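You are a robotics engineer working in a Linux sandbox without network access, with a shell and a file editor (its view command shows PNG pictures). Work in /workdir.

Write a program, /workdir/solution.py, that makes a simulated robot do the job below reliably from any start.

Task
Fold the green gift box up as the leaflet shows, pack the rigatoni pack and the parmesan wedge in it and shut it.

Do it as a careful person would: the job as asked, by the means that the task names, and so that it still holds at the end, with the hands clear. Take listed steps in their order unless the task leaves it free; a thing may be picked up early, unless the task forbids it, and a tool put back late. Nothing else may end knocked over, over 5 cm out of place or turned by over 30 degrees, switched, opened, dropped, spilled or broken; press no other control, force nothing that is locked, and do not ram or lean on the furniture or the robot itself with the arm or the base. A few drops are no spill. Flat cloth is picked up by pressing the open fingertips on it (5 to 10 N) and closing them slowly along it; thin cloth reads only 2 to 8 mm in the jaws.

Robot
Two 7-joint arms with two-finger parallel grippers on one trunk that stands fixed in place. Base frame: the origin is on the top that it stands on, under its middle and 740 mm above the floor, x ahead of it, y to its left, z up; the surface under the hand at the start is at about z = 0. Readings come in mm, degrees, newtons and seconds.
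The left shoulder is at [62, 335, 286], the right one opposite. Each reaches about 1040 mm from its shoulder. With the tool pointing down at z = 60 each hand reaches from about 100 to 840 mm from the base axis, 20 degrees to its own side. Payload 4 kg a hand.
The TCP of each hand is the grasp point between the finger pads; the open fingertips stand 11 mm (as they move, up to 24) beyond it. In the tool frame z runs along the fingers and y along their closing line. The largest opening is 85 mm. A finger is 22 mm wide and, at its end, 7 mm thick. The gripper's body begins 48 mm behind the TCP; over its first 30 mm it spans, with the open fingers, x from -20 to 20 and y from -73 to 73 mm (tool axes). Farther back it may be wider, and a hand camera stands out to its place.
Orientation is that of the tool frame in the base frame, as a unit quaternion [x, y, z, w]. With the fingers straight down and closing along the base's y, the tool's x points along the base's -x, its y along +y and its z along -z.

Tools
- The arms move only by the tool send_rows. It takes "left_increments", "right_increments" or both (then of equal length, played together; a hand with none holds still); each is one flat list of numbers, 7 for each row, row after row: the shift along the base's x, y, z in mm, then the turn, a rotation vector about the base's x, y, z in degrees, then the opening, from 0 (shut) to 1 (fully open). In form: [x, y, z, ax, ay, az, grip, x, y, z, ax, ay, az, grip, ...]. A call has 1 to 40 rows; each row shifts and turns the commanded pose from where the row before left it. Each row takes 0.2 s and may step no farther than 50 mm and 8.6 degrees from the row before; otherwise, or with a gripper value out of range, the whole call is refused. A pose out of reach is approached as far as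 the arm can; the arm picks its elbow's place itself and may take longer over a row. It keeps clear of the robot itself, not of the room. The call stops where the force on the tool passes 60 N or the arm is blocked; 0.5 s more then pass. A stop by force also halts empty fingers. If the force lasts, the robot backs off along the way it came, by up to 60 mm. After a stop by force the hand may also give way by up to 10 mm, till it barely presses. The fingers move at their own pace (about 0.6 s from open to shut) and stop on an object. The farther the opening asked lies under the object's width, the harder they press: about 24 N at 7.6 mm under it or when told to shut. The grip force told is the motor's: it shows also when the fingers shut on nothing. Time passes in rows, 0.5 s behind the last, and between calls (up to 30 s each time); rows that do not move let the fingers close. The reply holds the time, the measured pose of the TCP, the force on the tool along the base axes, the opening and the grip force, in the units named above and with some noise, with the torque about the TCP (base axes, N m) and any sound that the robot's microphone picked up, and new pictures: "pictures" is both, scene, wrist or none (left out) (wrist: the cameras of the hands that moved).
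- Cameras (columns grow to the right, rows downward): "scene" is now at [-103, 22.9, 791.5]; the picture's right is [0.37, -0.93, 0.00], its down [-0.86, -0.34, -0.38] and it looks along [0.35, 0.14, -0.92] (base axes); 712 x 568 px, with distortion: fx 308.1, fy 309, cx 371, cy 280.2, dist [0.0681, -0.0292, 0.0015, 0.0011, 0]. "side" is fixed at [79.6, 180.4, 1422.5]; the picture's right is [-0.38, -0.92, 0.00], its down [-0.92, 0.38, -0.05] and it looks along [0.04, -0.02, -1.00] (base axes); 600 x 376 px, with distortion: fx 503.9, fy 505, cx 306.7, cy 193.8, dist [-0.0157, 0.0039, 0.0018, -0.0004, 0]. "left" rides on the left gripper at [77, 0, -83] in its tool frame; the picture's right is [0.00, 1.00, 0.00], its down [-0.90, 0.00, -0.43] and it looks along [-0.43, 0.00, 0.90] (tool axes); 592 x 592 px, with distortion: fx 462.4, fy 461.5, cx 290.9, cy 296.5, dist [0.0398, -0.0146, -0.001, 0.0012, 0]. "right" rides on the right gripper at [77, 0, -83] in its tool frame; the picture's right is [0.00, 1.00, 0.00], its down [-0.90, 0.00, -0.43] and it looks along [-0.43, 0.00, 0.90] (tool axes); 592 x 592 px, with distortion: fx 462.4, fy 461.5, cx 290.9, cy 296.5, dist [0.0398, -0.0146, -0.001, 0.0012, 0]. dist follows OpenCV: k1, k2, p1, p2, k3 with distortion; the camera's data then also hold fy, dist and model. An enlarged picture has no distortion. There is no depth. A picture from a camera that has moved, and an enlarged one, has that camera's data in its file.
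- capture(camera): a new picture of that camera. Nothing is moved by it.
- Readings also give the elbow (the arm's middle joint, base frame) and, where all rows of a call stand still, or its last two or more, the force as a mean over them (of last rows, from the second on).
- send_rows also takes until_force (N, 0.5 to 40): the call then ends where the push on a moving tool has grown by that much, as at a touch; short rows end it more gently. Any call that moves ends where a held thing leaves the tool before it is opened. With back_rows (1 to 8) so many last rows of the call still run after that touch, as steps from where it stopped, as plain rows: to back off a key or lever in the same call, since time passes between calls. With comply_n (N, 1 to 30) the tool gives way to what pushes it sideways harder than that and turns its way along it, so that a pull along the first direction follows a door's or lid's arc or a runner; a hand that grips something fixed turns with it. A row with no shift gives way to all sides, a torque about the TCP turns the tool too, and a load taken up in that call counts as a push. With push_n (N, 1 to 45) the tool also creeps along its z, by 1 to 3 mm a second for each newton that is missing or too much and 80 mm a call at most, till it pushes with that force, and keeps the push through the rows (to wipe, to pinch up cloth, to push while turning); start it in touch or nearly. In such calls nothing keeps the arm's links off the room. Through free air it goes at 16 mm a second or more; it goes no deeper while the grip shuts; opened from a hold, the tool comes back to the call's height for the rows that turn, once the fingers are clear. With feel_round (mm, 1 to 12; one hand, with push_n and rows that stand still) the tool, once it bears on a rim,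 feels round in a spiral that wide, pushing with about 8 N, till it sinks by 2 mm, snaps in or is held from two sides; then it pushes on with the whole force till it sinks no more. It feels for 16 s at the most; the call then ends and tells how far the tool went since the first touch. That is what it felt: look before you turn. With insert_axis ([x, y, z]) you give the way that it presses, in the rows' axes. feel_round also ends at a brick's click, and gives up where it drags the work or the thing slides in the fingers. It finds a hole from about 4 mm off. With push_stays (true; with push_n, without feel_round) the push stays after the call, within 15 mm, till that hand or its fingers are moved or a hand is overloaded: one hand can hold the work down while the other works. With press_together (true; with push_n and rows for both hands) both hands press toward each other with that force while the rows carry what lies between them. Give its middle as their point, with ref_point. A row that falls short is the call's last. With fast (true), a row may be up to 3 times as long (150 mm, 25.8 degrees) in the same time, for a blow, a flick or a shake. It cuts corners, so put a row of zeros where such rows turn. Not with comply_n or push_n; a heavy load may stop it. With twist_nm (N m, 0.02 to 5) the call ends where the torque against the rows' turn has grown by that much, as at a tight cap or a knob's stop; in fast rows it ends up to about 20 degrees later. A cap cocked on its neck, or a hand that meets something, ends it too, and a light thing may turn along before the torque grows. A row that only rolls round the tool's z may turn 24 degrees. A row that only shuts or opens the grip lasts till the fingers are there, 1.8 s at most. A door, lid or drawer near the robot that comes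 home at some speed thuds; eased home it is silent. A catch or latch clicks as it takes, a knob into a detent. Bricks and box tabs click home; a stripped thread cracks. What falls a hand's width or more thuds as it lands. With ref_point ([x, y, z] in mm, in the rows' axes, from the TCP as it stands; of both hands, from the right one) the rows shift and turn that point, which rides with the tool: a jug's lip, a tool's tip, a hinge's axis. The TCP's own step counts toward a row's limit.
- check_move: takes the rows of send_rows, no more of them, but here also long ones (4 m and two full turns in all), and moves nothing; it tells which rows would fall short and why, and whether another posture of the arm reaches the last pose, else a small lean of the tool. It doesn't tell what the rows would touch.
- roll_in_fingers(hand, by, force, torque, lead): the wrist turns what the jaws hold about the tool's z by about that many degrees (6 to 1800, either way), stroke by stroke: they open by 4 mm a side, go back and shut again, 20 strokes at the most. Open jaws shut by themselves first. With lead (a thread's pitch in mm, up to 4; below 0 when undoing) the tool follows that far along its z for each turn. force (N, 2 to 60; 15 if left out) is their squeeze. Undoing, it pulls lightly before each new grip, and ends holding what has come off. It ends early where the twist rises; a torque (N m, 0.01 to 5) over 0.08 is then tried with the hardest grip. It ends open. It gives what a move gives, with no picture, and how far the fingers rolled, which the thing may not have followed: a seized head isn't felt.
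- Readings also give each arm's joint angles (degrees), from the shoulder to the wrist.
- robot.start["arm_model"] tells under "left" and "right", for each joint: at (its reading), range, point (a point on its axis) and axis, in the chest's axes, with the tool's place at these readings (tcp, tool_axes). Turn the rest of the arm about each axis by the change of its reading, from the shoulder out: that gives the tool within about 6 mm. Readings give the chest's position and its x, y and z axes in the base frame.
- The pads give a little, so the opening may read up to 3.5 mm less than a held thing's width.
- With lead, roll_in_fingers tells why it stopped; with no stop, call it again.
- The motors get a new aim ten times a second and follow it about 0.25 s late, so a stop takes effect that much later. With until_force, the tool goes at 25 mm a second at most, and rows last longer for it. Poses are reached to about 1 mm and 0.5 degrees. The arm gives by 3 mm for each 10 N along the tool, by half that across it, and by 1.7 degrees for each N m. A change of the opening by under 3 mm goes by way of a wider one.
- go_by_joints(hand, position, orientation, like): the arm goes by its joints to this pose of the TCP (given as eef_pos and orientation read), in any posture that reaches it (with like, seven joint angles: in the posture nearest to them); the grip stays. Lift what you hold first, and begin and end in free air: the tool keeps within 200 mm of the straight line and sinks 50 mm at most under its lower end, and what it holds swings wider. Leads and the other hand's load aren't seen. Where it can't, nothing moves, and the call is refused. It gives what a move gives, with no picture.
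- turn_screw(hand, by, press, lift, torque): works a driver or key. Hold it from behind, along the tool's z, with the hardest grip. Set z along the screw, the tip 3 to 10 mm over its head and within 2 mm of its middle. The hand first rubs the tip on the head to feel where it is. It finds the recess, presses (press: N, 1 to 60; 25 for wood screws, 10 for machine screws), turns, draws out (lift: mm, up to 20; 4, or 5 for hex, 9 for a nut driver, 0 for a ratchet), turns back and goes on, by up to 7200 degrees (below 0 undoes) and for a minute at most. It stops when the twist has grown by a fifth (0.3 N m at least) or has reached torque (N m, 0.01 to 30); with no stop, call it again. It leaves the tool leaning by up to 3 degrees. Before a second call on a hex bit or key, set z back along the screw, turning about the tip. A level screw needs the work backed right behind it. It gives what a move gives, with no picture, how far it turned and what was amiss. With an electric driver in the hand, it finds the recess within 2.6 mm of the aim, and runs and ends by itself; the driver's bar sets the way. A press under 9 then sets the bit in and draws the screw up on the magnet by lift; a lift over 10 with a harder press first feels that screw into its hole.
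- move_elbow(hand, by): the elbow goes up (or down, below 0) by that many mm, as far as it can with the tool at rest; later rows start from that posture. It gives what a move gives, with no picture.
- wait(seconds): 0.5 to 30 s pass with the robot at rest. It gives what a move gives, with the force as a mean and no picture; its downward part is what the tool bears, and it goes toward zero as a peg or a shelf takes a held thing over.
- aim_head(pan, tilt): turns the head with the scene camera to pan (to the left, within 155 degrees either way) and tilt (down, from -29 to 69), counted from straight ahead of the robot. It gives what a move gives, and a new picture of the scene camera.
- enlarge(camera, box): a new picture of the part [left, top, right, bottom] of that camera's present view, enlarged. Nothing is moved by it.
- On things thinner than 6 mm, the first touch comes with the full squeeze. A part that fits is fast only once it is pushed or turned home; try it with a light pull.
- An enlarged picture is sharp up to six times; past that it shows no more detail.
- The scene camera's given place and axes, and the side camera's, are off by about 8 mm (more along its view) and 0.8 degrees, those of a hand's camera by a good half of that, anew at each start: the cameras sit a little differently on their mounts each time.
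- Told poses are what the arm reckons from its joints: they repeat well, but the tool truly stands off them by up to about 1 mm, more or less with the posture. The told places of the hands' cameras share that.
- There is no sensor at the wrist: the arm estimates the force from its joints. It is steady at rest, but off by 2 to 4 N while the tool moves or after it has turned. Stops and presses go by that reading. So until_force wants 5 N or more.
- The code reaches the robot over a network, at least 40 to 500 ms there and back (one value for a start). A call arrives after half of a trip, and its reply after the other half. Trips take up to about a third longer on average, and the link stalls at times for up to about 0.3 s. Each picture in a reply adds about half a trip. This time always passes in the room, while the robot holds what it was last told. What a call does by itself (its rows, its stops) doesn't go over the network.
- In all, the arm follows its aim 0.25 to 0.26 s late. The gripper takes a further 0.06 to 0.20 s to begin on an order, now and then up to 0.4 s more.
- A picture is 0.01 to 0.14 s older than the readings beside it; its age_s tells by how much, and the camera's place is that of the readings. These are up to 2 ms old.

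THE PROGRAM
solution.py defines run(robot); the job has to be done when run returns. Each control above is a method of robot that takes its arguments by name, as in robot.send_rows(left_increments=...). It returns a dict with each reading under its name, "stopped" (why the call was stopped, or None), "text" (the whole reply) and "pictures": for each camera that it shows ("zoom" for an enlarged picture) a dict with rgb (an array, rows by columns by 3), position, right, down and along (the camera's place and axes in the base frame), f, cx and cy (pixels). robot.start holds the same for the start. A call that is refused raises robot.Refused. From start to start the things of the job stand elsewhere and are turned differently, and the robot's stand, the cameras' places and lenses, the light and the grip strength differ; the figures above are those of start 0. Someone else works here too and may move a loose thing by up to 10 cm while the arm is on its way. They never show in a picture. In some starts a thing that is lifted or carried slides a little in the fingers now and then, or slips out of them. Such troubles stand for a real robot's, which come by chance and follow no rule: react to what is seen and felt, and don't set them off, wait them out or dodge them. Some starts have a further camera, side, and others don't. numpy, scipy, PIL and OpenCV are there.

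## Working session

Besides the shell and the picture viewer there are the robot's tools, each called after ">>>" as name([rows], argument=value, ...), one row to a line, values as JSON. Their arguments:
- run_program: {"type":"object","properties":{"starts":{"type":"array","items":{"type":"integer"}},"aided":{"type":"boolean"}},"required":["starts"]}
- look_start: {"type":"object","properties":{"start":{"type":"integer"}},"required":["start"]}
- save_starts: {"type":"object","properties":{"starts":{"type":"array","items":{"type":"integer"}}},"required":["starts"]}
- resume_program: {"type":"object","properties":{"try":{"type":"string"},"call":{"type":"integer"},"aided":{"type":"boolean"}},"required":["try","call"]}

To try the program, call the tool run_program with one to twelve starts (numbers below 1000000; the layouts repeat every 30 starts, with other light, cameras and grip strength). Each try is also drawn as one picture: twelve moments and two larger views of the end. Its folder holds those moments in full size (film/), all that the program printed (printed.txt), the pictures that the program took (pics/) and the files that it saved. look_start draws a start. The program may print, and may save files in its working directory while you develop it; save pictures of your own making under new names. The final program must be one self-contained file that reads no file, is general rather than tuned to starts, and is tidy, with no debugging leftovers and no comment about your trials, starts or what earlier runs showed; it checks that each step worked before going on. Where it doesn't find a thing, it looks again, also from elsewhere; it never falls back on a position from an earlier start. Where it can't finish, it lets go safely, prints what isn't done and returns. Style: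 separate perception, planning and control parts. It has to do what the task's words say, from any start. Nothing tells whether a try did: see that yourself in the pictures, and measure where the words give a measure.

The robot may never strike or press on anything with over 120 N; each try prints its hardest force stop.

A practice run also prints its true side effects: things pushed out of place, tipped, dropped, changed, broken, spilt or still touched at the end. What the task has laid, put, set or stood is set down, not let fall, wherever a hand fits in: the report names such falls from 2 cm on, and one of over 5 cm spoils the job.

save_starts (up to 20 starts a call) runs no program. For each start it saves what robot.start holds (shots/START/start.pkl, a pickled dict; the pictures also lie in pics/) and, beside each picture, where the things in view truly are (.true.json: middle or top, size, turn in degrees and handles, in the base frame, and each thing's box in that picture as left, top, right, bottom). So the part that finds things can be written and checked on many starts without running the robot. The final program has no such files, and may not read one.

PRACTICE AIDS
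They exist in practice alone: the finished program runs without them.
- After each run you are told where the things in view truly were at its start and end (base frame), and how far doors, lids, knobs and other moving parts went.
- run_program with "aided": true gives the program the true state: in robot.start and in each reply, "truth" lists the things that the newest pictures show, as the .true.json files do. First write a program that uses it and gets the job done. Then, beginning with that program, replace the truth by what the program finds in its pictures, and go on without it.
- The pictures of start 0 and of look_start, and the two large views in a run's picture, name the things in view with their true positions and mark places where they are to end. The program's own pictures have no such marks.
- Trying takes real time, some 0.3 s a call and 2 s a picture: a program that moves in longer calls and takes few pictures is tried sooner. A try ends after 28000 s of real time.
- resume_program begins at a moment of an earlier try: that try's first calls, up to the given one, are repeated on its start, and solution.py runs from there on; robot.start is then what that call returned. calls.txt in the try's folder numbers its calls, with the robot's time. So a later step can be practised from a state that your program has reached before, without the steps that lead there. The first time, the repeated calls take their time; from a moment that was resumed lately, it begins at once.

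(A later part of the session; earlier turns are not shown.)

```bash
cd /workdir && cat src/job.py
```

```text
# ---------------------------------------------------------------------------------------------
# The job: stages, each of which looks, acts and checks
# ---------------------------------------------------------------------------------------------
# A stage's `states` are the folds that it may leave behind when it breaks off.
Stage = namedtuple("Stage", "name method arguments states", defaults=((), ({},)))
ATTEMPTS = 4


def states(creases, *rows):
    return [dict(zip(creases, row)) for row in rows]


class Job:
    def __init__(self, robot):
        self.hands, self.eyes = Hands(robot), Eyes(robot)
        self.troubles = Trouble, robot.Refused
        self.box = self.view = self.foot = None
        self.worker = LEFT

    def stages(self):
        """The stages in the leaflet's order."""
        yield Stage("find the blank", self.survey)
        for side, food in zip((LEFT, RIGHT), FOODS):
            yield Stage(f"take the {food.name} out of the blank's way", self.clear_way, (side, food))
        yield Stage("slide the blank to the middle", self.place_blank)
        for side, food in zip((LEFT, RIGHT), FOODS):
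            yield Stage(f"put the {food.name} aside", self.park, (side, food))
        yield Stage("fold the back wall", self.back_wall, (), states(
            ("back", "lid", "tuck"), (0, 0, 5), (0, 0, 57), (15, 8, 40), (35, 5, 15), (60, -5, 5), (84, -20, 5)))
        yield Stage("fold the front wall", self.front_wall, (), states(("front",), (5,), (40,), (85,)))
        for side in (-self.worker, self.worker):
            yield Stage(f"fold the {HAND[side]} ears", self.ears, (side,))
        yield Stage("stand the walls upright", self.walls_upright, (self.worker,))
        for side in (self.worker, -self.worker):
            yield Stage(f"roll the {HAND[side]} wall", self.side_wall, (side,), states(
                [f"{HAND[side]} {panel}" for panel in ("outer", "strip", "inner")],
                (0, 0, 0), (0, 6, 22), (25, 12, 25), (45, 15, 35), (50, 30, 65), (90, 80, 100)))
        for side, food in zip((LEFT, RIGHT), FOODS):
            yield Stage(f"pack the {food.name}", self.pack, (side, food))
        for side in (RIGHT, LEFT):
            yield Stage(f"fold the {HAND[side]} wing", self.wing, (side,), states(("lid",), (-16,)))
        yield Stage("shut the lid", self.shut, (), states(("lid", "tuck"), (-15, 15), (-15, 50), (15, 50), (45, 50), (85, 90)))

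    def attempt(self, stage):
        """Runs a stage, again after letting go and looking if it breaks off. Tells whether it was done."""
        for again in range(ATTEMPTS):
            try:
                if again:
                    self.recover(stage)
                stage.method(*stage.arguments)
                return True
            except self.troubles as trouble:
                print(f"{stage.name}: {trouble}")
                show(self.hands, f'TROUBLE {trouble}', q=True)  # dev
        return False

    def recover(self, stage):
        let_go(self.hands)
        stand_aside(self.hands)
        if self.box:
            self.box, self.view = self.eyes.box([self.box.folded(folds) for folds in stage.states], list(stage.states[0]))

    def leave(self):
        with suppress(*self.troubles):
            let_go(self.hands)

    def look(self, expected=None, creases=()):
        self.box, self.view = self.eyes.box([self.box.folded(expected or {})], creases)

    def step_back_and_look(self, expected=None, creases=()):
        stand_by(self.hands, {LEFT: None, RIGHT: None})
        self.look(expected, creases)

    def look_while_held(self):
        """Makes sure that the holding hand found the box where it was seen before."""
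        before = self.box
        self.look()
        if self.box.distance(before) > 10.0 or abs(self.box.yaw - before.yaw) > 5.0:
            raise Trouble("the box has moved")

    def raised(self, panel):
        """How far a panel is folded, by its cut edge in the last picture; 0 where that does not stand up."""
        box, share = scan_rims(self.view, self.box, {panel: np.arange(24.0, 131.0, 2.0)})
        log('  RIM', panel, box.folds[panel], round(share, 2))  # dev
        if share < 0.25:
            return 0.0
        self.box = box
        return box.folds[panel]

    def survey(self):
        stand_aside(self.hands)
        view = self.eyes.view("scene")
        self.box, self.view = self.eyes.box([search_box(view, Box(200.0, 0.0, 0.0), np.arange(-180.0, 180.0, 4.0))])
        self.foot = self.eyes.leaflet_foot(self.box)

    def find(self, side, food):
        """Looks for food on the table with the head, then with the hands' cameras from several places."""
        stand_aside(self.hands)
        cameras = HAND[side], "scene", HAND[-side]
        spot = self.eyes.food(food, cameras)
        for x, y, facing in ((260.0, 300.0, -60.0), (360.0, 180.0, 0.0), (300.0, 220.0, -120.0)):
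            if spot:
                break
            self.hands.move({side: hand_pose(x, side * y, 250.0, facing=side * facing, gap=FULL_GAP) for side in HAND})
            spot = self.eyes.food(food, cameras)
            stand_aside(self.hands)
        if not spot:
            raise Trouble(f"the {food.name} is not to be seen")
        return spot

    def fetch(self, side, food, spot, goals, most_lean):
        """Closes in on the food, looking again on the way, and carries it to one of the goals. Returns the last pose."""
        backs, facing = [130.0, 45.0], None
        for _ in range(7):
            path = plan_carry(side, food, spot, goals, most_lean, self.foot, facing)
            if path is None:
                break
            if abs(path[0][5] - self.hands.aim[side][5]) > 20.0:
                backs = [130.0, 45.0]
            if not backs:
                carry_food(self.hands, side, food, path)
                return path[-1]
            come_over(self.hands, side, withdrawn(with_gap(path[0], FULL_GAP), backs.pop(0)))
            seen, facing = self.eyes.food(food, [HAND[side]], near=spot), path[0][5]
            if not seen:
                break
            if seen.distance(spot) > 25.0:
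                backs = [130.0, 45.0]
            spot = seen
        raise Trouble(f"the {food.name} could not be closed in on")

    def packable(self, side, food, spot):
        goals = beside_box(side, Frame(self.station_x(85.0), 0.0, 0.0))
        return plan_carry(side, food, spot, goals, 20.0, self.foot) is not None

    def put_aside(self, side, food, lies_well, shift):
        """Moves the food aside, clear of a blank that slides by `shift`, till it lies well. Returns where it lies."""
        for _ in range(4):
            spot = self.find(side, food)
            if lies_well(spot):
                return spot
            goals = {goal: cost for goal, cost in parking_spots(side, self.foot).items()
                     if room_to_blank(food, goal, self.box, shift) > 25.0}
            set_down(self.hands, side, self.fetch(side, food, spot, goals, 40.0), FULL_GAP)
        raise Trouble(f"the {food.name} is still in the way")

    def clear_way(self, side, food):
        def lies_well(spot):
            return room_to_blank(food, spot, self.box, shift) > min(25.0, room_to_blank(food, spot, self.box, 0.0 * shift) - 3.0)

        shift = blank_shift(self.box, self.foot)
        self.put_aside(side, food, lies_well, shift)

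    def park(self, side, food):
        """Leaves the food clear of the folding, where it can be picked up for packing."""
        return self.put_aside(side, food, lambda spot: not in_the_way(food, spot) and self.packable(side, food, spot), np.zeros(2))

    def station_x(self, room):
        """Where the box stands for a step that needs so much room between its middle and the leaflet."""
        return min(300.0, self.foot - room)

    def place_blank(self):
        """Slides the blank to the middle, with room for a hand between its tuck flap and the leaflet."""
        for _ in range(9):
            stand_aside(self.hands)
            self.look()
            shift = blank_shift(self.box, self.foot)
            if -8.0 < shift[0] < 16.0 and abs(shift[1]) < 22.0:
                break
            shift *= min(1.0, 100.0 / np.linalg.norm(shift))
            drag_blank(self.hands, self.box, shift)
            self.box = self.box.moved_to(self.box.x + shift[0], self.box.y + shift[1], self.box.yaw)
        else:
            raise Trouble("the blank does not follow the fingers")
        views = []
        for poses in calibration_poses(self.box):
            self.hands.move(poses)
            views += [self.eyes.view(name) for name in HAND.values()]
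        stand_aside(self.hands)
        self.box = self.eyes.calibrate(self.box, views)
        self.foot = self.eyes.leaflet_foot(self.box)
        self.worker = LEFT if self.box.yaw > 0.0 else RIGHT

    def back_wall(self):
        hands, side = self.hands, self.worker
        if sum(self.box.folds[panel] for panel in ("back", "lid", "tuck")) < 40.0:
            self.box = self.box.folded({"back": 0.0, "lid": 0.0})
            hold_lid_down(hands, self.box, -side)
            self.look_while_held()
            stand_up_tuck(hands, self.box, side)
        else:
            stand_by(hands, {side: -90.0, -side: 90.0})
        take_by_tuck(hands, self.box, side)
        self.box = self.box.moved_to(min(self.foot, 430.0) - 255.0, side * 85.0, 0.0)
        hands.move({side: shifted(lid_pose(self.box, side, self.box.folds["back"], self.box.folds["lid"]), z=1.8)}, step=10, turn=2)
        self.look({"tuck": 90.0 - self.box.folds["back"] - self.box.folds["lid"]})
        fold_back(hands, self.box, side)
        self.box = self.box.moved_to(self.station_x(85.0), side * 55.0, 0.0)
        carry_by_lid(hands, self.box, side)
        self.step_back_and_look({"back": 85.0, "lid": -19.0, "tuck": 6.0} | both("back ear", -13.0), ("back", "lid", "tuck"))
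        if self.box.folds["back"] < 74.0:
            raise Trouble("the back wall does not stand")

    def front_wall(self):
        hands, side = self.hands, self.worker
        hold_floor_from_behind(hands, self.box, -side)
        fold_front(hands, self.box, side)
        hands.move({-side: withdrawn(hands.aim[-side], 100.0)})
        self.step_back_and_look({"front": 88.0} | both("front ear", -14.0), ("back", "lid"))
        if self.raised("front") < 74.0:
            raise Trouble("the front wall does not stand")

    def bring(self, x, y):
        """Slides the box by its front wall to this place, square to the robot."""
        for _ in range(3):
            if abs(self.box.x - x) < 8.0 and abs(self.box.y - y) < 12.0 and abs(self.box.yaw) < 3.5:
                return
            goal = self.box.moved_to(x, y, 0.0)
            shift_by_front(self.hands, self.box, goal, LEFT if y > self.box.y else RIGHT)
            self.box = goal
            self.step_back_and_look(creases=("lid",))
            self.raised("front")
        raise Trouble("the box does not follow the fingers")

    def hold_for_ears(self, side):
        self.bring(self.station_x(100.0), -side * 55.0)
        stand_by(self.hands, {side: -180.0, -side: -180.0})
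        hold_down(self.hands, -side, self.box.pose(0.0, -side * HALF_WIDTH, 0.0, facing=side * 180.0, gap=FULL_GAP), 9.0)
        self.look_while_held()

    def ears(self, side):
        ears = {-1: f"{HAND[side]} front ear", 1: f"{HAND[side]} back ear"}
        todo = [wall for wall, ear in ears.items() if self.raised(ear) < 76.0]
        self.hold_for_ears(side)
        for wall in todo:
            fold_ear(self.hands, self.box, side, wall)
        self.hands.move({-side: at_height(self.hands.aim[-side], 100.0)})
        self.step_back_and_look({ear: 87.0 for ear in ears.values()}, ("back", "lid"))
        self.raised("front")
        if min(self.raised(ear) for ear in ears.values()) < 72.0:
            raise Trouble("an ear does not stay across the box")

    def walls_upright(self, side):
        self.hold_for_ears(side)
        for wall in (-1, 1):
            stand_wall_upright(self.hands, self.box, side, wall)
        self.hands.move({-side: at_height(self.hands.aim[-side], 100.0)})
        self.step_back_and_look({"back": 85.0, "front": 88.0}, ("back", "lid"))
        if min(self.raised("front"), self.box.folds["back"]) < 79.0:
            raise Trouble("the walls still lean out")

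    def side_wall(self, side):
        hands, name = self.hands, HAND[side]
        self.bring(self.station_x(75.0), -side * 60.0)
        stand_by(hands, {side: -90.0, -side: 90.0})
        hold_down(hands, -side, self.box.pose(-2.0, -side * 42.0, 0.0, lean_v=-side * 10.0, facing=-side * 90.0, gap=10.0), 9.0)
        self.look_while_held()
        roll_side(hands, self.box, side)
        draw_back_upright(hands, self.box, -side)
        clicks = press_tabs(hands, self.box, side)
        hands.move({-side: [tuck_end_hook(self.box, -side, 10.0, -14.0), tuck_end_hook(self.box, -side, 10.0, 35.0)]}, step=15)
        if not clicks:
            raise Trouble("the tabs did not click home")
        self.step_back_and_look({f"{name} outer": 90.0, f"{name} strip": 80.0, f"{name} inner": 100.0, "back": 89.0}, ("lid",))

    def pack(self, side, food):
        if food_in_box(self.view, food, self.box):
            return
        self.bring(self.station_x(85.0), 0.0)
        spot = self.find(side, food)
        if not self.packable(side, food, spot):
            spot = self.park(side, food)
        self.fetch(side, food, spot, beside_box(side, self.box), 20.0)
        self.look()
        lower_into_box(self.hands, side, food, self.box)
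        self.step_back_and_look(creases=("lid",))
        if not food_in_box(self.view, food, self.box):
            raise Trouble(f"the {food.name} is not to be seen in the box")

    def wing(self, side):
        hands, wing = self.hands, f"{HAND[side]} wing"
        self.bring(self.station_x(85.0), 0.0)
        stand_by(hands, {-side: 90.0, side: -180.0})
        pinch_tuck(hands, self.box, -side, 90.0)
        self.look({"lid": -8.0})
        self.box = lid_held_at(self.box, hands.measured(-side))
        fold_wing(hands, self.box, side)
        let_go_of_tuck(hands, -side)
        self.step_back_and_look({wing: 95.0, "lid": -15.0}, ("lid",))
        if self.raised(wing) < 84.0:
            raise Trouble("the wing does not stay across the lid")

    def hold_for_lid(self, side, facing):
        stand_by(self.hands, {side: facing, -side: 90.0})
        hold_wall_top(self.hands, self.box, -side)
        self.look_while_held()

    def look_at_lid(self):
        """Finds how the lid and its tuck flap stand, from the side, and then the box from above."""
        if self.hands.aim[LEFT][2] < 100.0:
            self.hands.move({LEFT: withdrawn(self.hands.aim[LEFT], 100.0)})
        stand_by(self.hands, {LEFT: 90.0, RIGHT: None})
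        self.hands.move({LEFT: profile_pose(self.box, LEFT), RIGHT: shifted(self.hands.aim[RIGHT], y=-100.0)})
        self.box = self.eyes.lid(self.box, HAND[LEFT])
        self.step_back_and_look()

    def ready_lid(self):
        """Leaves the lid leaning back, with its tuck flap bent forward."""
        hands = self.hands
        if lid_angle(self.box) > 95.0:
            self.hold_for_lid(RIGHT, -170.0)
            push_lid_back(hands, self.box, RIGHT)
            self.look_at_lid()
        self.bring(self.station_x(85.0), 0.0)
        self.hold_for_lid(RIGHT, -90.0)
        pinch_tuck(hands, self.box, RIGHT, -90.0)
        crease_tuck(hands, self.box, RIGHT)
        self.look_at_lid()
        if self.box.folds["tuck"] < 35.0:
            raise Trouble("the tuck flap does not stay bent")

    def shut(self):
        hands = self.hands
        self.look_at_lid()
        if tucked_in(self.box):
            self.hold_for_lid(RIGHT, -90.0)
            hands.move({RIGHT: withdrawn(hook_pose(self.box, RIGHT, self.box.folds["lid"], 14.0, 44.0, 30.0), 40.0)})
        else:
            self.ready_lid()
            self.hold_for_lid(RIGHT, -90.0)
            steer_tuck_in(hands, self.box, RIGHT)
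        press_lid(hands, self.box, RIGHT)
        self.look_at_lid()
        if not tucked_in(self.box) or lid_angle(self.box) < 174.0:
            raise Trouble("the lid is not shut")


def run(robot):
    job = Job(robot)
    for stage in job.stages():
        if not job.attempt(stage):
            print(f"Not done: {stage.name}, and what comes after it.")
            break
    else:
        print("The box is folded, packed and shut.")
    job.leave()
```

```bash
cd /workdir && cat src/sight.py; cat dev/truth.py; cat dev/mk.sh dev/sum.sh dev/st.sh
```

```text
# ---------------------------------------------------------------------------------------------
# Perception: what the pictures show
# ---------------------------------------------------------------------------------------------
class View:
    """One picture. `errors` holds for each camera how it sits off its told pose: [turn (deg), shift (mm)]."""

    def __init__(self, camera, picture, errors):
        self.camera, self.errors = camera, errors
        self.told_position = np.array(picture["position"], float)
        self.told_axes = np.array([picture["right"], picture["down"], picture["along"]], float)
        self.mount = np.eye(3) if camera == "scene" else self.told_axes
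        self.focal = np.array([picture["f"], picture.get("fy", picture["f"])])
        self.centre = np.array([picture["cx"], picture["cy"]])
        self.distortion = picture.get("dist", np.zeros(5))
        rgb = cv2.GaussianBlur(picture["rgb"].astype(np.float32), (0, 0), 0.8)
        darkest = rgb.min(axis=2)
        white = np.median(rgb[darkest >= np.percentile(darkest, 80)], axis=0)
        red, green, blue = np.moveaxis(rgb / white, 2, 0)
        self.size = red.shape
        self.tint = green - red
        self.green = (np.minimum(green - red, green - 0.9 * blue) / (green + 0.02) > 0.17).astype(np.float32)
        self.yellow = ((red - blue > 0.16 * red + 0.015) & (red > green) & (red - green < 0.44 * (red - blue))).astype(np.float32)
        self.pale = self.yellow * (red - blue < 0.325 * red)
        self.brown = cv2.dilate(np.clip((red - green) / 0.06, 0.0, 1.0), np.ones((3, 3)))

    @property
    def position(self):
        return self.told_position + self.errors[self.camera][3:] @ self.mount

    def project(self, points):
        """Pixels (column, row) of points of the base frame."""
        turn = cv2.Rodrigues(np.radians(self.errors[self.camera][:3] @ self.mount))[0]
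        local = (points - self.position) @ turn @ self.told_axes.T
        x, y = np.moveaxis(np.clip(local[..., :2] / np.maximum(local[..., 2:], 1.0), -1.6, 1.6), -1, 0)
        k1, k2, p1, p2, k3 = self.distortion
        r2 = np.minimum(x * x + y * y, 2.6)
        radial = 1 + r2 * (k1 + r2 * (k2 + r2 * k3))
        bent = np.stack([x * radial + 2 * p1 * x * y + p2 * (r2 + 2 * x * x),
                         y * radial + p1 * (r2 + 2 * y * y) + 2 * p2 * x * y], axis=-1)
        return bent * self.focal + self.centre

    def pixels_per_mm(self, points):
        return self.focal[0] / np.maximum((points - self.position) @ self.told_axes[2], 1.0)

    def shows(self, pixels):
        return ((pixels > 2) & (pixels < np.array(self.size[::-1]) - 3)).all(axis=-1)

    @staticmethod
    def sample(image, pixels):
        return map_coordinates(image, [pixels[..., 1], pixels[..., 0]], order=1)

    def face_height(self, frame):
        """Which face of a panel is turned toward the camera."""
        return CARD if (self.position - frame[:3, 3]) @ frame[:3, 2] > CARD / 2 else 0.0

    def faces(self, box):
        """{panel: corners of the face that is turned toward the camera}"""
        return {panel: placed(frame, OUTLINES[panel], self.face_height(frame)) for panel, frame in box.frames().items()}

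    def silhouette(self, box):
        return filled(self.size, [self.project(face) for face in self.faces(box).values()])


class Plan:
    """A level grid of points round (x, y), for pictures as seen from straight above."""

    def __init__(self, x, y, half_x, half_y, step, z=0.0):
        self.corner, self.step = np.array([x - half_x, y - half_y]), step
        xs, ys = np.arange(0.0, 2 * half_x + 1e-6, step), np.arange(0.0, 2 * half_y + 1e-6, step)
        self.points = np.stack(np.broadcast_arrays(xs[None, :] + x - half_x, ys[:, None] + y - half_y, z), axis=-1)

    def of(self, view, image):
        return view.sample(image, view.project(self.points))

    def place(self, cells):
        return self.corner + self.step * np.asarray(cells, float)


def placed(frame, flat_points, z):
    return flat_points @ frame[:3, :2].T + frame[:3, 2] * z + frame[:3, 3]


def filled(size, polygons):
    mask = np.zeros(size, np.float32)
    for polygon in polygons:
        cv2.fillPoly(mask, [np.round(polygon * 8).astype(np.int32)], 1.0, shift=3)
    return mask


def _edge_samples(spacing=5.0):
    """{panel: (points along its outline, their outward normals)}"""
    samples = {}
    for panel, corners in OUTLINES.items():
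        sense = np.sign(cv2.contourArea(corners.astype(np.float32), oriented=True))
        points, normals = [], []
        for a, b in zip(corners, np.roll(corners, -1, axis=0)):
            length = np.linalg.norm(b - a)
            count = max(1, int((length - 4.0) / spacing))
            points += [a + (b - a) * (0.5 + (k - (count - 1) / 2) * spacing / length) for k in range(count)]
            normals += [sense * np.array([b[1] - a[1], a[0] - b[0]]) / length] * count
        samples[panel] = np.array(points), np.array(normals)
    return samples


def _cut_samples():
    """{panel: points along those of its edges that are cut, not creased}"""
    samples = {}
    for panel, (parent, _, _) in CREASES.items():
        points, normals = EDGE_SAMPLES[panel]
        neighbours = [OUTLINES[name].astype(np.float32) for name in (parent, *children(panel))]
        samples[panel] = points[[all(cv2.pointPolygonTest(outline, tuple(probe), False) < 0 for outline in neighbours)
                                 for probe in points + normals]]
    return samples


EDGE_SAMPLES = _edge_samples()
CUT_SAMPLES = _cut_samples()


class Outline:
    """Where one view shows green end, looked for within `reach` mm of the outline that `box` would have."""

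    def __init__(self, view, box, reach):
        self.view = view
        frames = box.frames()
        self.heights = {panel: view.face_height(frame) for panel, frame in frames.items()}
        points = self._points(frames, 0.0, 0.0)
        pixels, scale = view.project(points), view.pixels_per_mm(points)
        along = view.project(self._points(frames, 0.0, 1.0)) - pixels
        normals = along[:, ::-1] * [1, -1] / np.maximum(np.linalg.norm(along, axis=1, keepdims=True), 1e-6)
        width = ((view.project(self._points(frames, 1.0, 0.0)) - pixels) * normals).sum(axis=1) / scale
        normals *= (np.sign(width) * scale)[:, None]
        body = view.silhouette(box)
        bare = view.sample(body, pixels + 3.0 * normals) + view.sample(body, pixels + 7.0 * normals) == 0
        expected = bare & (np.abs(width) > 0.2) & view.shows(pixels + 4.0 * normals) & view.shows(pixels - 4.0 * normals)

        offsets = np.arange(-reach - 3.0, reach + 3.01, 0.25)
        lines = pixels[expected, None] + offsets[:, None] * normals[expected, None]
        tint, green = view.sample(view.tint, lines), view.sample(view.green, lines)
        fall = (tint[:, 8:-16] - tint[:, 16:-8]) * (green[:, :-24] > 0.5) * (green[:, 24:] < 0.5) * view.shows(lines[:, 24:])
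        fall = np.maximum(fall, 0.0)
        best = (fall * (1.0 - 0.5 * np.abs(offsets[12:-12]) / reach)).argmax(axis=1)
        weights = fall * (np.abs(np.arange(fall.shape[1]) - best[:, None]) <= 4)
        found = fall.max(axis=1) > 0.02
        offset = (weights @ offsets[12:-12])[found] / weights.sum(axis=1)[found]

        self.expected = int(expected.sum())
        self.chosen = np.flatnonzero(expected)[found]
        self.seen = pixels[self.chosen] + offset[:, None] * normals[self.chosen]
        self.normals = normals[self.chosen] / scale[self.chosen, None] ** 2

    def _points(self, frames, out, along):
        return np.vstack([placed(frames[panel], points + out * normals + along * normals[:, ::-1] * [1, -1], self.heights[panel])
                          for panel, (points, normals) in EDGE_SAMPLES.items()])

    def misses(self, frames):
        """How many mm the outline of the panels in these frames lies outside of the one seen."""
        pixels = self.view.project(self._points(frames, 0.0, 0.0)[self.chosen])
        return ((pixels - self.seen) * self.normals).sum(axis=1)


def search_box(view, guess, yaws):
    """Where, turned by one of `yaws`, a box folded like `guess` covers most of the green."""
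    step, half = 4.0, 300.0
    plan = Plan(250.0, 0.0, 350.0 + half, 420.0 + half, step)
    green = plan.of(view, view.green - 0.25).astype(np.float32)
    eye, cells = view.position, int(2 * half / step) + 1
    results = []
    for yaw in yaws:
        shadows = [eye[:2] + (face - eye)[:, :2] * eye[2] / (eye[2] - face[:, 2:])
                   for face in view.faces(guess.moved_to(guess.x, guess.y, yaw)).values()]
        shape = filled((cells, cells), [(shadow - [guess.x, guess.y] + half) / step for shadow in shadows])
        rim = cv2.dilate(shape, np.ones((9, 9))) - shape
        _, score, _, cell = cv2.minMaxLoc(cv2.matchTemplate(green, shape - rim, cv2.TM_CCORR))
        results.append((score, *(plan.place(cell) + half), yaw))
    return guess.moved_to(*max(results)[1:])


def fit_box(views, box, reaches, creases=(), cameras=()):
    """Fits the box's place, the given creases and the given cameras' errors to the outlines seen.
    Returns the box and the share of its outline that was seen where it should be."""
    errors = views[0].errors
    start = np.hstack([box.x, box.y, box.yaw, *(box.folds[crease] for crease in creases), *(errors[name] for name in cameras)])
    prior = np.hstack([start[:3 + len(creases)], np.zeros(6 * len(cameras))])
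    spread = np.hstack([50.0, 50.0, 20.0, [10.0] * len(creases), [0.6, 0.6, 0.6, 6.0, 6.0, 6.0] * len(cameras)])

    def applied(values):
        errors.update(zip(cameras, values[3 + len(creases):].reshape(-1, 6).copy()))
        return box.moved_to(*values[:3]).folded(dict(zip(creases, values[3:])))

    def misses(values):
        frames = applied(values).frames()
        return np.hstack([outline.misses(frames) for outline in outlines])

    def residuals(values):
        miss = misses(values) / (reach / 4)
        return np.hstack([miss / (1 + miss ** 2) ** 0.25, (values - prior) / spread])

    values = start
    for reach in reaches:
        outlines = [Outline(view, applied(values), reach) for view in views]
        values = least_squares(residuals, values, x_scale=spread, xtol=1e-5, ftol=1e-4, max_nfev=15).x
    share = (np.abs(misses(values)) < 0.6 * reaches[-1]).sum() / max(1, sum(outline.expected for outline in outlines))
    return applied(values), share


def scan_rims(view, box, ranges):
    """The card's cut edges are brown. Tries all folds in `ranges` {crease: angles} and returns the box whose
    edges lie best on brown, and the share of them that does."""
    panels = set(ranges).union(*(children(crease) for crease in ranges if crease == "lid"))

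    def share(candidate):
        frames = candidate.frames()
        points = np.vstack([placed(frames[panel], CUT_SAMPLES[panel], CARD / 2) for panel in panels])
        return view.sample(view.brown, view.project(points)).mean()

    best = max((box.folded(dict(zip(ranges, angles))) for angles in product(*ranges.values())), key=share)
    return best, share(best)


def scan_folds(view, box, ranges):
    """Tries all folds in `ranges` {crease: angles} and returns the box that covers most green and least else."""
    green = view.green - 0.5
    return max((box.folded(dict(zip(ranges, angles))) for angles in product(*ranges.values())),
               key=lambda candidate: (view.silhouette(candidate) * green).sum())


def food_in_box(view, food, box):
    """Whether a good patch of the food's colour shows between the walls."""
    u, v = np.meshgrid(np.arange(-40.0, 46.0), np.arange(-72.0, 73.0))
    points = np.dstack([box.placed(np.dstack([u, v])), np.full(u.shape, food.packed_height + FOOD_MIDDLE)])
    colour = view.pale if food.pale else view.yellow - view.pale
    return view.sample(colour, view.project(points)).sum() > 1200.0


def find_food(view, food, plan):
    """The yellow patch that is most like the food: (how well the shapes agree, from 0 to 1, its frame)."""
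    yellow = cv2.morphologyEx((plan.of(view, view.yellow) > 0.5).astype(np.uint8), cv2.MORPH_CLOSE, np.ones((3, 3)))
    pale = plan.of(view, view.pale)
    best = 0.0, None
    for contour in cv2.findContours(yellow, cv2.RETR_EXTERNAL, cv2.CHAIN_APPROX_SIMPLE)[0]:
        hull = plan.place(cv2.convexHull(contour)[:, 0]).astype(np.float32)
        moments = cv2.moments(hull)
        if not 1000.0 < moments["m00"] < 9000.0:
            continue
        patch = filled(yellow.shape, [contour[:, 0]]) * yellow > 0
        if (pale[patch].mean() > 0.5) != food.pale:
            continue
        axis = np.degrees(np.arctan2(2 * moments["mu11"], moments["mu20"] - moments["mu02"])) / 2
        for yaw in (axis, axis + 180.0):
            frame = Frame(moments["m10"] / moments["m00"], moments["m01"] / moments["m00"], yaw)
            outline = frame.placed(food.outline).astype(np.float32)
            common = cv2.intersectConvexConvex(hull, outline)[0]
            match = common / (moments["m00"] + cv2.contourArea(outline) - common)
            if match > best[0]:
                best = match, frame
    return best


def leaflet_foot(view, box):
    """The least x of the leaflet's foot, told from the green of its lowest pictures."""
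    plan = Plan(450.0, 0.0, 150.0, 450.0, 2.0)
    prints = view.green * (cv2.dilate(view.silhouette(box), np.ones((11, 11))) == 0)
    cells = cv2.morphologyEx((plan.of(view, prints) > 0.5).astype(np.uint8), cv2.MORPH_OPEN, np.ones((5, 5))) > 0
    return plan.points[cells][:, 0].min() - LEAFLET_MARGIN if cells.any() else None


class Eyes:
    """Takes pictures and tells from them where the things are."""

    def __init__(self, robot):
        self.robot = robot
        self.errors = {camera: np.zeros(6) for camera in ("scene", *HAND.values())}
        self.reaches = (20.0, 12.0, 8.0)
        self.head = View("scene", robot.aim_head(pan=0.0, tilt=66.0)["pictures"]["scene"], self.errors)

    def view(self, camera):
        return View(camera, self.robot.capture(camera=camera)["pictures"][camera], self.errors)

    def close_up(self, *boxes):
        pixels = self.head.project(np.vstack([face for box in boxes for face in self.head.faces(box).values()]))
        corners = np.clip([pixels.min(axis=0) - 14.0, pixels.max(axis=0) + 14.0], 0.0, self.head.size[::-1])
        return View("scene", self.robot.enlarge(camera="scene", box=corners.ravel().tolist())["pictures"]["zoom"], self.errors)

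    def box(self, guesses, creases=()):
        """The box that fits best, from these guesses on, and its close-up: where it is expected, or else wherever it is now."""
        for search in (False, True):
            if search:
                whole = self.view("scene")
                guesses = [search_box(whole, guess, guess.yaw + np.arange(-44.0, 45.0, 4.0)) for guess in guesses]
            view = self.close_up(*guesses)
            box, share = max((fit_box([view], guess, self.reaches, creases) for guess in guesses), key=lambda fit: fit[1])
            if share > 0.45:
                return box, view
        raise Trouble("the box is not to be seen")

    def lid(self, box, camera):
        """The box with its back wall, lid and tuck flap as a camera beside it shows them."""
        view = self.view(camera)
        guess = scan_folds(view, box.folded({"back": 87.0}), {"lid": np.arange(-42.0, 97.0, 5.0), "tuck": np.arange(-90.0, 121.0, 15.0)})
        seen, share = fit_box([view], guess, self.reaches, ("back", "lid", "tuck"))
        if share < 0.3:
            raise Trouble("the lid is not to be seen")
        return box.folded(seen.folds)

    def calibrate(self, box, views):
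        """Finds how the cameras sit on their mounts from their views of the flat blank."""
        before = dict(self.errors)
        box, share = fit_box([self.close_up(box), *views], box, (20.0, 12.0, 6.0, 3.0, 2.0), cameras=list(self.errors))
        if share < 0.5:
            self.errors.update(before)
            raise Trouble("the cameras do not agree on the blank")
        self.reaches = (12.0, 6.0, 3.0, 2.5)
        return box

    def leaflet_foot(self, box):
        foot = leaflet_foot(self.view("scene"), box)
        if foot is None:
            raise Trouble("the leaflet is not to be seen")
        return foot

    def food(self, food, cameras, near=None):
        """Where the food lies on the table, by the first of the cameras that shows it well; None if none shows it."""
        plan = Plan(near.x, near.y, 200.0, 200.0, 1.0, FOOD_MIDDLE) if near else Plan(280.0, 0.0, 350.0, 650.0, 2.0, FOOD_MIDDLE)
        best = 0.4, None
        for camera in cameras:
            best = max(best, find_food(self.view(camera), food, plan), key=lambda found: found[0])
            if best[0] > 0.72:
                break
        return best[1]




# ---- dev only
np.set_printoptions(precision=1, suppress=True, linewidth=200)
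TN = {"front wall": "front", "back wall": "back", "lid": "lid", "tuck flap": "tuck"}
for _n in ("left", "right"):
    TN.update({f"{_n} front ear": f"{_n} front ear", f"{_n} back ear": f"{_n} back ear", f"{_n} lid wing": f"{_n} wing",
               f"{_n} outer wall": f"{_n} outer", f"{_n} wall top": f"{_n} strip", f"{_n} inner wall": f"{_n} inner"})
SHORT = {"front": "F", "back": "B", "lid": "L", "tuck": "T"}
for _n in ("left", "right"):
    SHORT.update({f"{_n} front ear": _n[0] + "Ef", f"{_n} back ear": _n[0] + "Eb", f"{_n} wing": _n[0] + "W",
                  f"{_n} outer": _n[0] + "O", f"{_n} strip": _n[0] + "S", f"{_n} inner": _n[0] + "I"})
PIV = {"front": (-HALF_DEPTH, 0), "back": (HALF_DEPTH, 0), "lid": (LID_HINGE, 0), "tuck": (TUCK_HINGE, 0)}
for _s, _n in HAND.items():
    PIV.update({f"{_n} outer": (0, _s * HALF_WIDTH), f"{_n} strip": (0, _s * (HALF_WIDTH + WALL)), f"{_n} inner": (0, _s * INNER_HINGE)})
KNOWN = {}
SHOWN = {}


def log(*a):
    with open('log.txt', 'a') as f: print(*a, file=f)


def true_things(reply):
    return {t["name"]: t for t in reply.get("truth", [])}


def true_box(reply):
    T = true_things(reply)
    folds = {TN[k[15:]]: t["now"] for k, t in T.items() if k[15:] in TN}
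    KNOWN.update(folds)
    b = T["green gift box"]
    box = Box(b["centre"][0], b["centre"][1], wrapped(b["yaw"] + 90), dict(KNOWN))
    P = [((0, 0), b["centre"][:2])]
    for k, t in T.items():
        n = TN.get(k[15:])
        if n in PIV and (CREASES[n][0] == 'floor' or (CREASES[n][0] in folds and CREASES[CREASES[n][0]][0] == 'floor')): P.append((box.spot(n, *PIV[n])[:2], t["pivot"][:2]))
    a, w = np.array([p[0] for p in P], float), np.array([p[1] for p in P], float)
    if len(P) >= 3 and np.ptp(a, axis=0).max() > 100:
        a0, w0 = a - a.mean(0), w - w.mean(0)
        yaw = np.degrees(np.arctan2((a0[:, 0] * w0[:, 1] - a0[:, 1] * w0[:, 0]).sum(), (a0 * w0).sum()))
        c = w.mean(0) - np.array([[cosd(yaw), -sind(yaw)], [sind(yaw), cosd(yaw)]]) @ a.mean(0)
        box = box.moved_to(*c, yaw)
    box.tilt = b["tilt"]
    return box


def show(h, tag="", sides=(LEFT, RIGHT), q=False):
    o = f"{tag} t={h.reply['time']:.0f}"
    for s in sides:
        o += f" |{HAND[s][0]} e={(h.measured(s) - h.aim[s])[:3]} F={h.force(s).round().astype(int)} w={h.read(s, 'grip_width')}"
        if q: o += f" q={h.read(s, 'joint angles').round().astype(int)}"
    if "green gift box" in true_things(h.reply):
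        b = true_box(h.reply)
        o += f" | {b.x:.1f},{b.y:.1f},{b.yaw:.1f},t{b.tilt} " + " ".join(f"{SHORT[k]}{v:.0f}" for k, v in b.folds.items() if abs(v - SHOWN.get(k, 0)) >= 1.5)
        SHOWN.update({k: v for k, v in b.folds.items() if abs(v - SHOWN.get(k, 0)) >= 1.5})
    log(o)



import pickle, traceback
LOOKS = []


class Spy:
    """Passes calls on, counts them and keeps the last reply."""
    def __init__(s, robot): s.robot, s.start, s.Refused, s.n, s.last = robot, robot.start, robot.Refused, 0, robot.start
    def __getattr__(s, name):
        def call(**k):
            s.n += 1; s.last = getattr(s.robot, name)(**k)
            ex = [l[:150] for l in s.last["text"].split("\n") if l and not l.startswith(("time", "left_", "right_", "chest", "head pan", "left joints allow", "right joints allow", "stops so far"))] if name in ('send_rows', 'go_by_joints') else []
            if ex: log('   !', s.n, name, *ex)
            return s.last
        return call


def save_look(kind, pictures, **k):
    for c, p in pictures: p['jpg'] = cv2.imencode('.png', p['rgb'])[1]
    pickle.dump(dict(kind=kind, pictures=[(c, {a: b for a, b in p.items() if a != 'rgb'}) for c, p in pictures], **k), open(f'look{len(LOOKS):02d}.pkl', 'wb')); LOOKS.append(kind)


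RealEyes, RealJob = Eyes, Job


class DevEyes(Eyes):
    cheat = False
    def close_up(s, *boxes):
        view = RealEyes.close_up(s, *boxes); s.shot = s.robot.last; return view
    def box(s, guesses, creases=()):
        try: b, view = RealEyes.box(s, guesses, creases)
        except Trouble: b = view = None
        r = s.shot; guess = guesses[0]
        if 'truth' in r and 'green gift box' in true_things(r):
            t = true_box(r)
            if b: log('  LOOK', len(LOOKS), 'call', s.robot.n, 'true %.1f %.1f %.1f' % (t.x, t.y, t.yaw), 'err %.1f %.1f %.1f share %.2f' % (b.x - t.x, b.y - t.y, b.yaw - t.yaw, fit_box([view], b, s.reaches[-1:])[1]), *(f'{SHORT[c]} {b.folds[c]:.0f}/{t.folds[c]:.0f}' for c in creases))
        else:
            t = b or guess
            if b: log('  LOOK', len(LOOKS), 'call', s.robot.n, 'seen %.1f %.1f %.1f' % (t.x, t.y, t.yaw), *(f'{SHORT[c]} {b.folds[c]:.0f}' for c in creases))
        save_look('box', [('scene', dict(r['pictures']['zoom']))], guess=(guess.x, guess.y, guess.yaw, guess.folds), true=(t.x, t.y, t.yaw, t.folds), errors=dict(s.errors), creases=creases, truth=r.get('truth'))
        if b is None: raise Trouble('the box is not to be seen')
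        return (Box(t.x, t.y, t.yaw, t.folds) if s.cheat else b), view
    def lid(s, box, camera):
        try: b = RealEyes.lid(s, box, camera)
        except Trouble: b = None
        r = s.robot.last; t = true_box(r) if 'truth' in r and 'green gift box' in true_things(r) else (b or box)
        log('  LID', len(LOOKS), 'call', s.robot.n, *(f'{SHORT[c]} {b.folds[c]:.0f}/{t.folds[c]:.0f}' for c in ('back', 'lid', 'tuck') if b))
        save_look('lid', [(camera, dict(r['pictures'][camera]))], guess=(box.x, box.y, box.yaw, box.folds), true=(t.x, t.y, t.yaw, t.folds), errors=dict(s.errors), creases=(), truth=r.get('truth'))
        if b is None: raise Trouble('the lid is not to be seen')
        return b
    def calibrate(s, box, views):
        b = RealEyes.calibrate(s, box, views)
        if 'truth' not in s.robot.last: return b
        t = true_box(s.robot.last); log('  CALIB err %.1f %.1f %.1f' % (b.x - t.x, b.y - t.y, b.yaw - t.yaw), *s.errors.values())
        return t if s.cheat else b
    def leaflet_foot(s, box):
        f = RealEyes.leaflet_foot(s, box); t = true_things(s.robot.last).get('leaflet')
        if t: log('  FOOT %.0f true %.0f y %.0f yaw %.0f' % (f, t['centre'][0] - 96.5, t['centre'][1], wrapped(t['yaw'] + 90)))
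        return f
    def food(s, food, cameras, near=None):
        f = RealEyes.food(s, food, cameras, near); t = true_things(s.robot.last).get(food.name)
        log('  FOOD', food.name, cameras, f and np.array([f.x, f.y, f.yaw]), t and f and (Frame(*t['centre'][:2], t['yaw']).local([f.x, f.y]), round(wrapped(2 * (f.yaw - t['yaw'])) / 2)))
        return f


def dev_run(robot, cheat=False, first=0, last=99, setup=None, attempts=2):
    global Eyes, ATTEMPTS
    robot = Spy(robot); DevEyes.cheat = cheat; Eyes = DevEyes; ATTEMPTS = attempts
    job = Job(robot)
    if setup: setup(job)
    for i, stage in enumerate(job.stages()):
        if not first <= i <= last: continue
        log('==', i, stage.name, 'call', robot.n)
        pickle.dump(dict(box=job.box and (job.box.x, job.box.y, job.box.yaw, job.box.folds), foot=job.foot, worker=job.worker, errors=dict(job.eyes.errors), call=robot.n), open(f'state{i:02d}.pkl', 'wb'))
        try: done = job.attempt(stage)
        except Exception as e: log(traceback.format_exc()); print(repr(e)[:200]); done = False
        if not done: print('FAILED', i, stage.name, 'call', robot.n); log('FAILED'); break
    else:
        if last > 20: job.hands.wait(30); job.look(); show(job.hands, 'later')
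        print('done', robot.n); log('DONE')
    job.leave()


def resumed(robot, run, stage):
    """A job with the knowledge that `run` had at the start of `stage`."""
    global Eyes
    Eyes = DevEyes; robot = Spy(robot); job = Job(robot); d = STATES[run, stage]
    job.box = d['box'] and Box(*d['box']); job.foot, job.worker = d['foot'], d['worker']
    job.eyes.errors.update({k: np.array(v) for k, v in d['errors'].items()})
    if stage > 3: job.eyes.reaches = (12.0, 6.0, 3.0, 2.5)
    return job
#!/bin/bash
# usage: dev/mk.sh [run:stage ...] <<E (run code) E
cd /workdir; python3 - "$@" > /tmp/states.py <<'P'
import sys,pickle
S={}
for a in sys.argv[1:]:
    r,i=a.split(':'); d=pickle.load(open(f'runs/{r}/state{int(i):02d}.pkl','rb'))
    d['errors']={k:[float(x) for x in v] for k,v in d['errors'].items()}; d['foot']=d['foot'] and float(d['foot'])
    if d['box']: d['box']=(*map(float,d['box'][:3]),{k:float(v) for k,v in d['box'][3].items()})
    S[r,int(i)]=d
print('STATES =',S)
P
cat src/head.py src/control.py src/model.py src/sight.py src/plan.py src/steps.py src/job.py dev/truth.py /tmp/states.py - > solution.py; python3 -c "import ast;ast.parse(open('solution.py').read())"
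#!/bin/bash
# usage: dev/sum.sh 055  -> troubles, lid looks and ends of each start
for d in /workdir/runs/$1*; do echo "# $(basename $d)"; awk '/^== /{st=$2} /TROUBLE|FAILED|Error|ASTRAY|LID|DONE/{print st": "$0}' $d/log.txt | sed -E 's/ \(the readings.*measured one//; s/; the commanded pose is now the measured one//; s/ \|l e=.*//; s/ +/ /g' | cut -c1-170; done
#!/bin/bash
# usage: dev/st.sh 055_start8 6 [first last]  -> log of one stage, compact
awk -v s=$2 '/^== /{on=($2==s)} on' /workdir/runs/$1/log.txt | sed -E "s/ t=[0-9]+//; s/ \(the readings.*measured one//; s/; the commanded pose is now the measured one//; s/ +/ /g; s/\[ /[/g; s/ \]/]/g; s/,t0//" | sed -n "${3:-1},${4:-200}p" | cut -c1-${W:-190}
```

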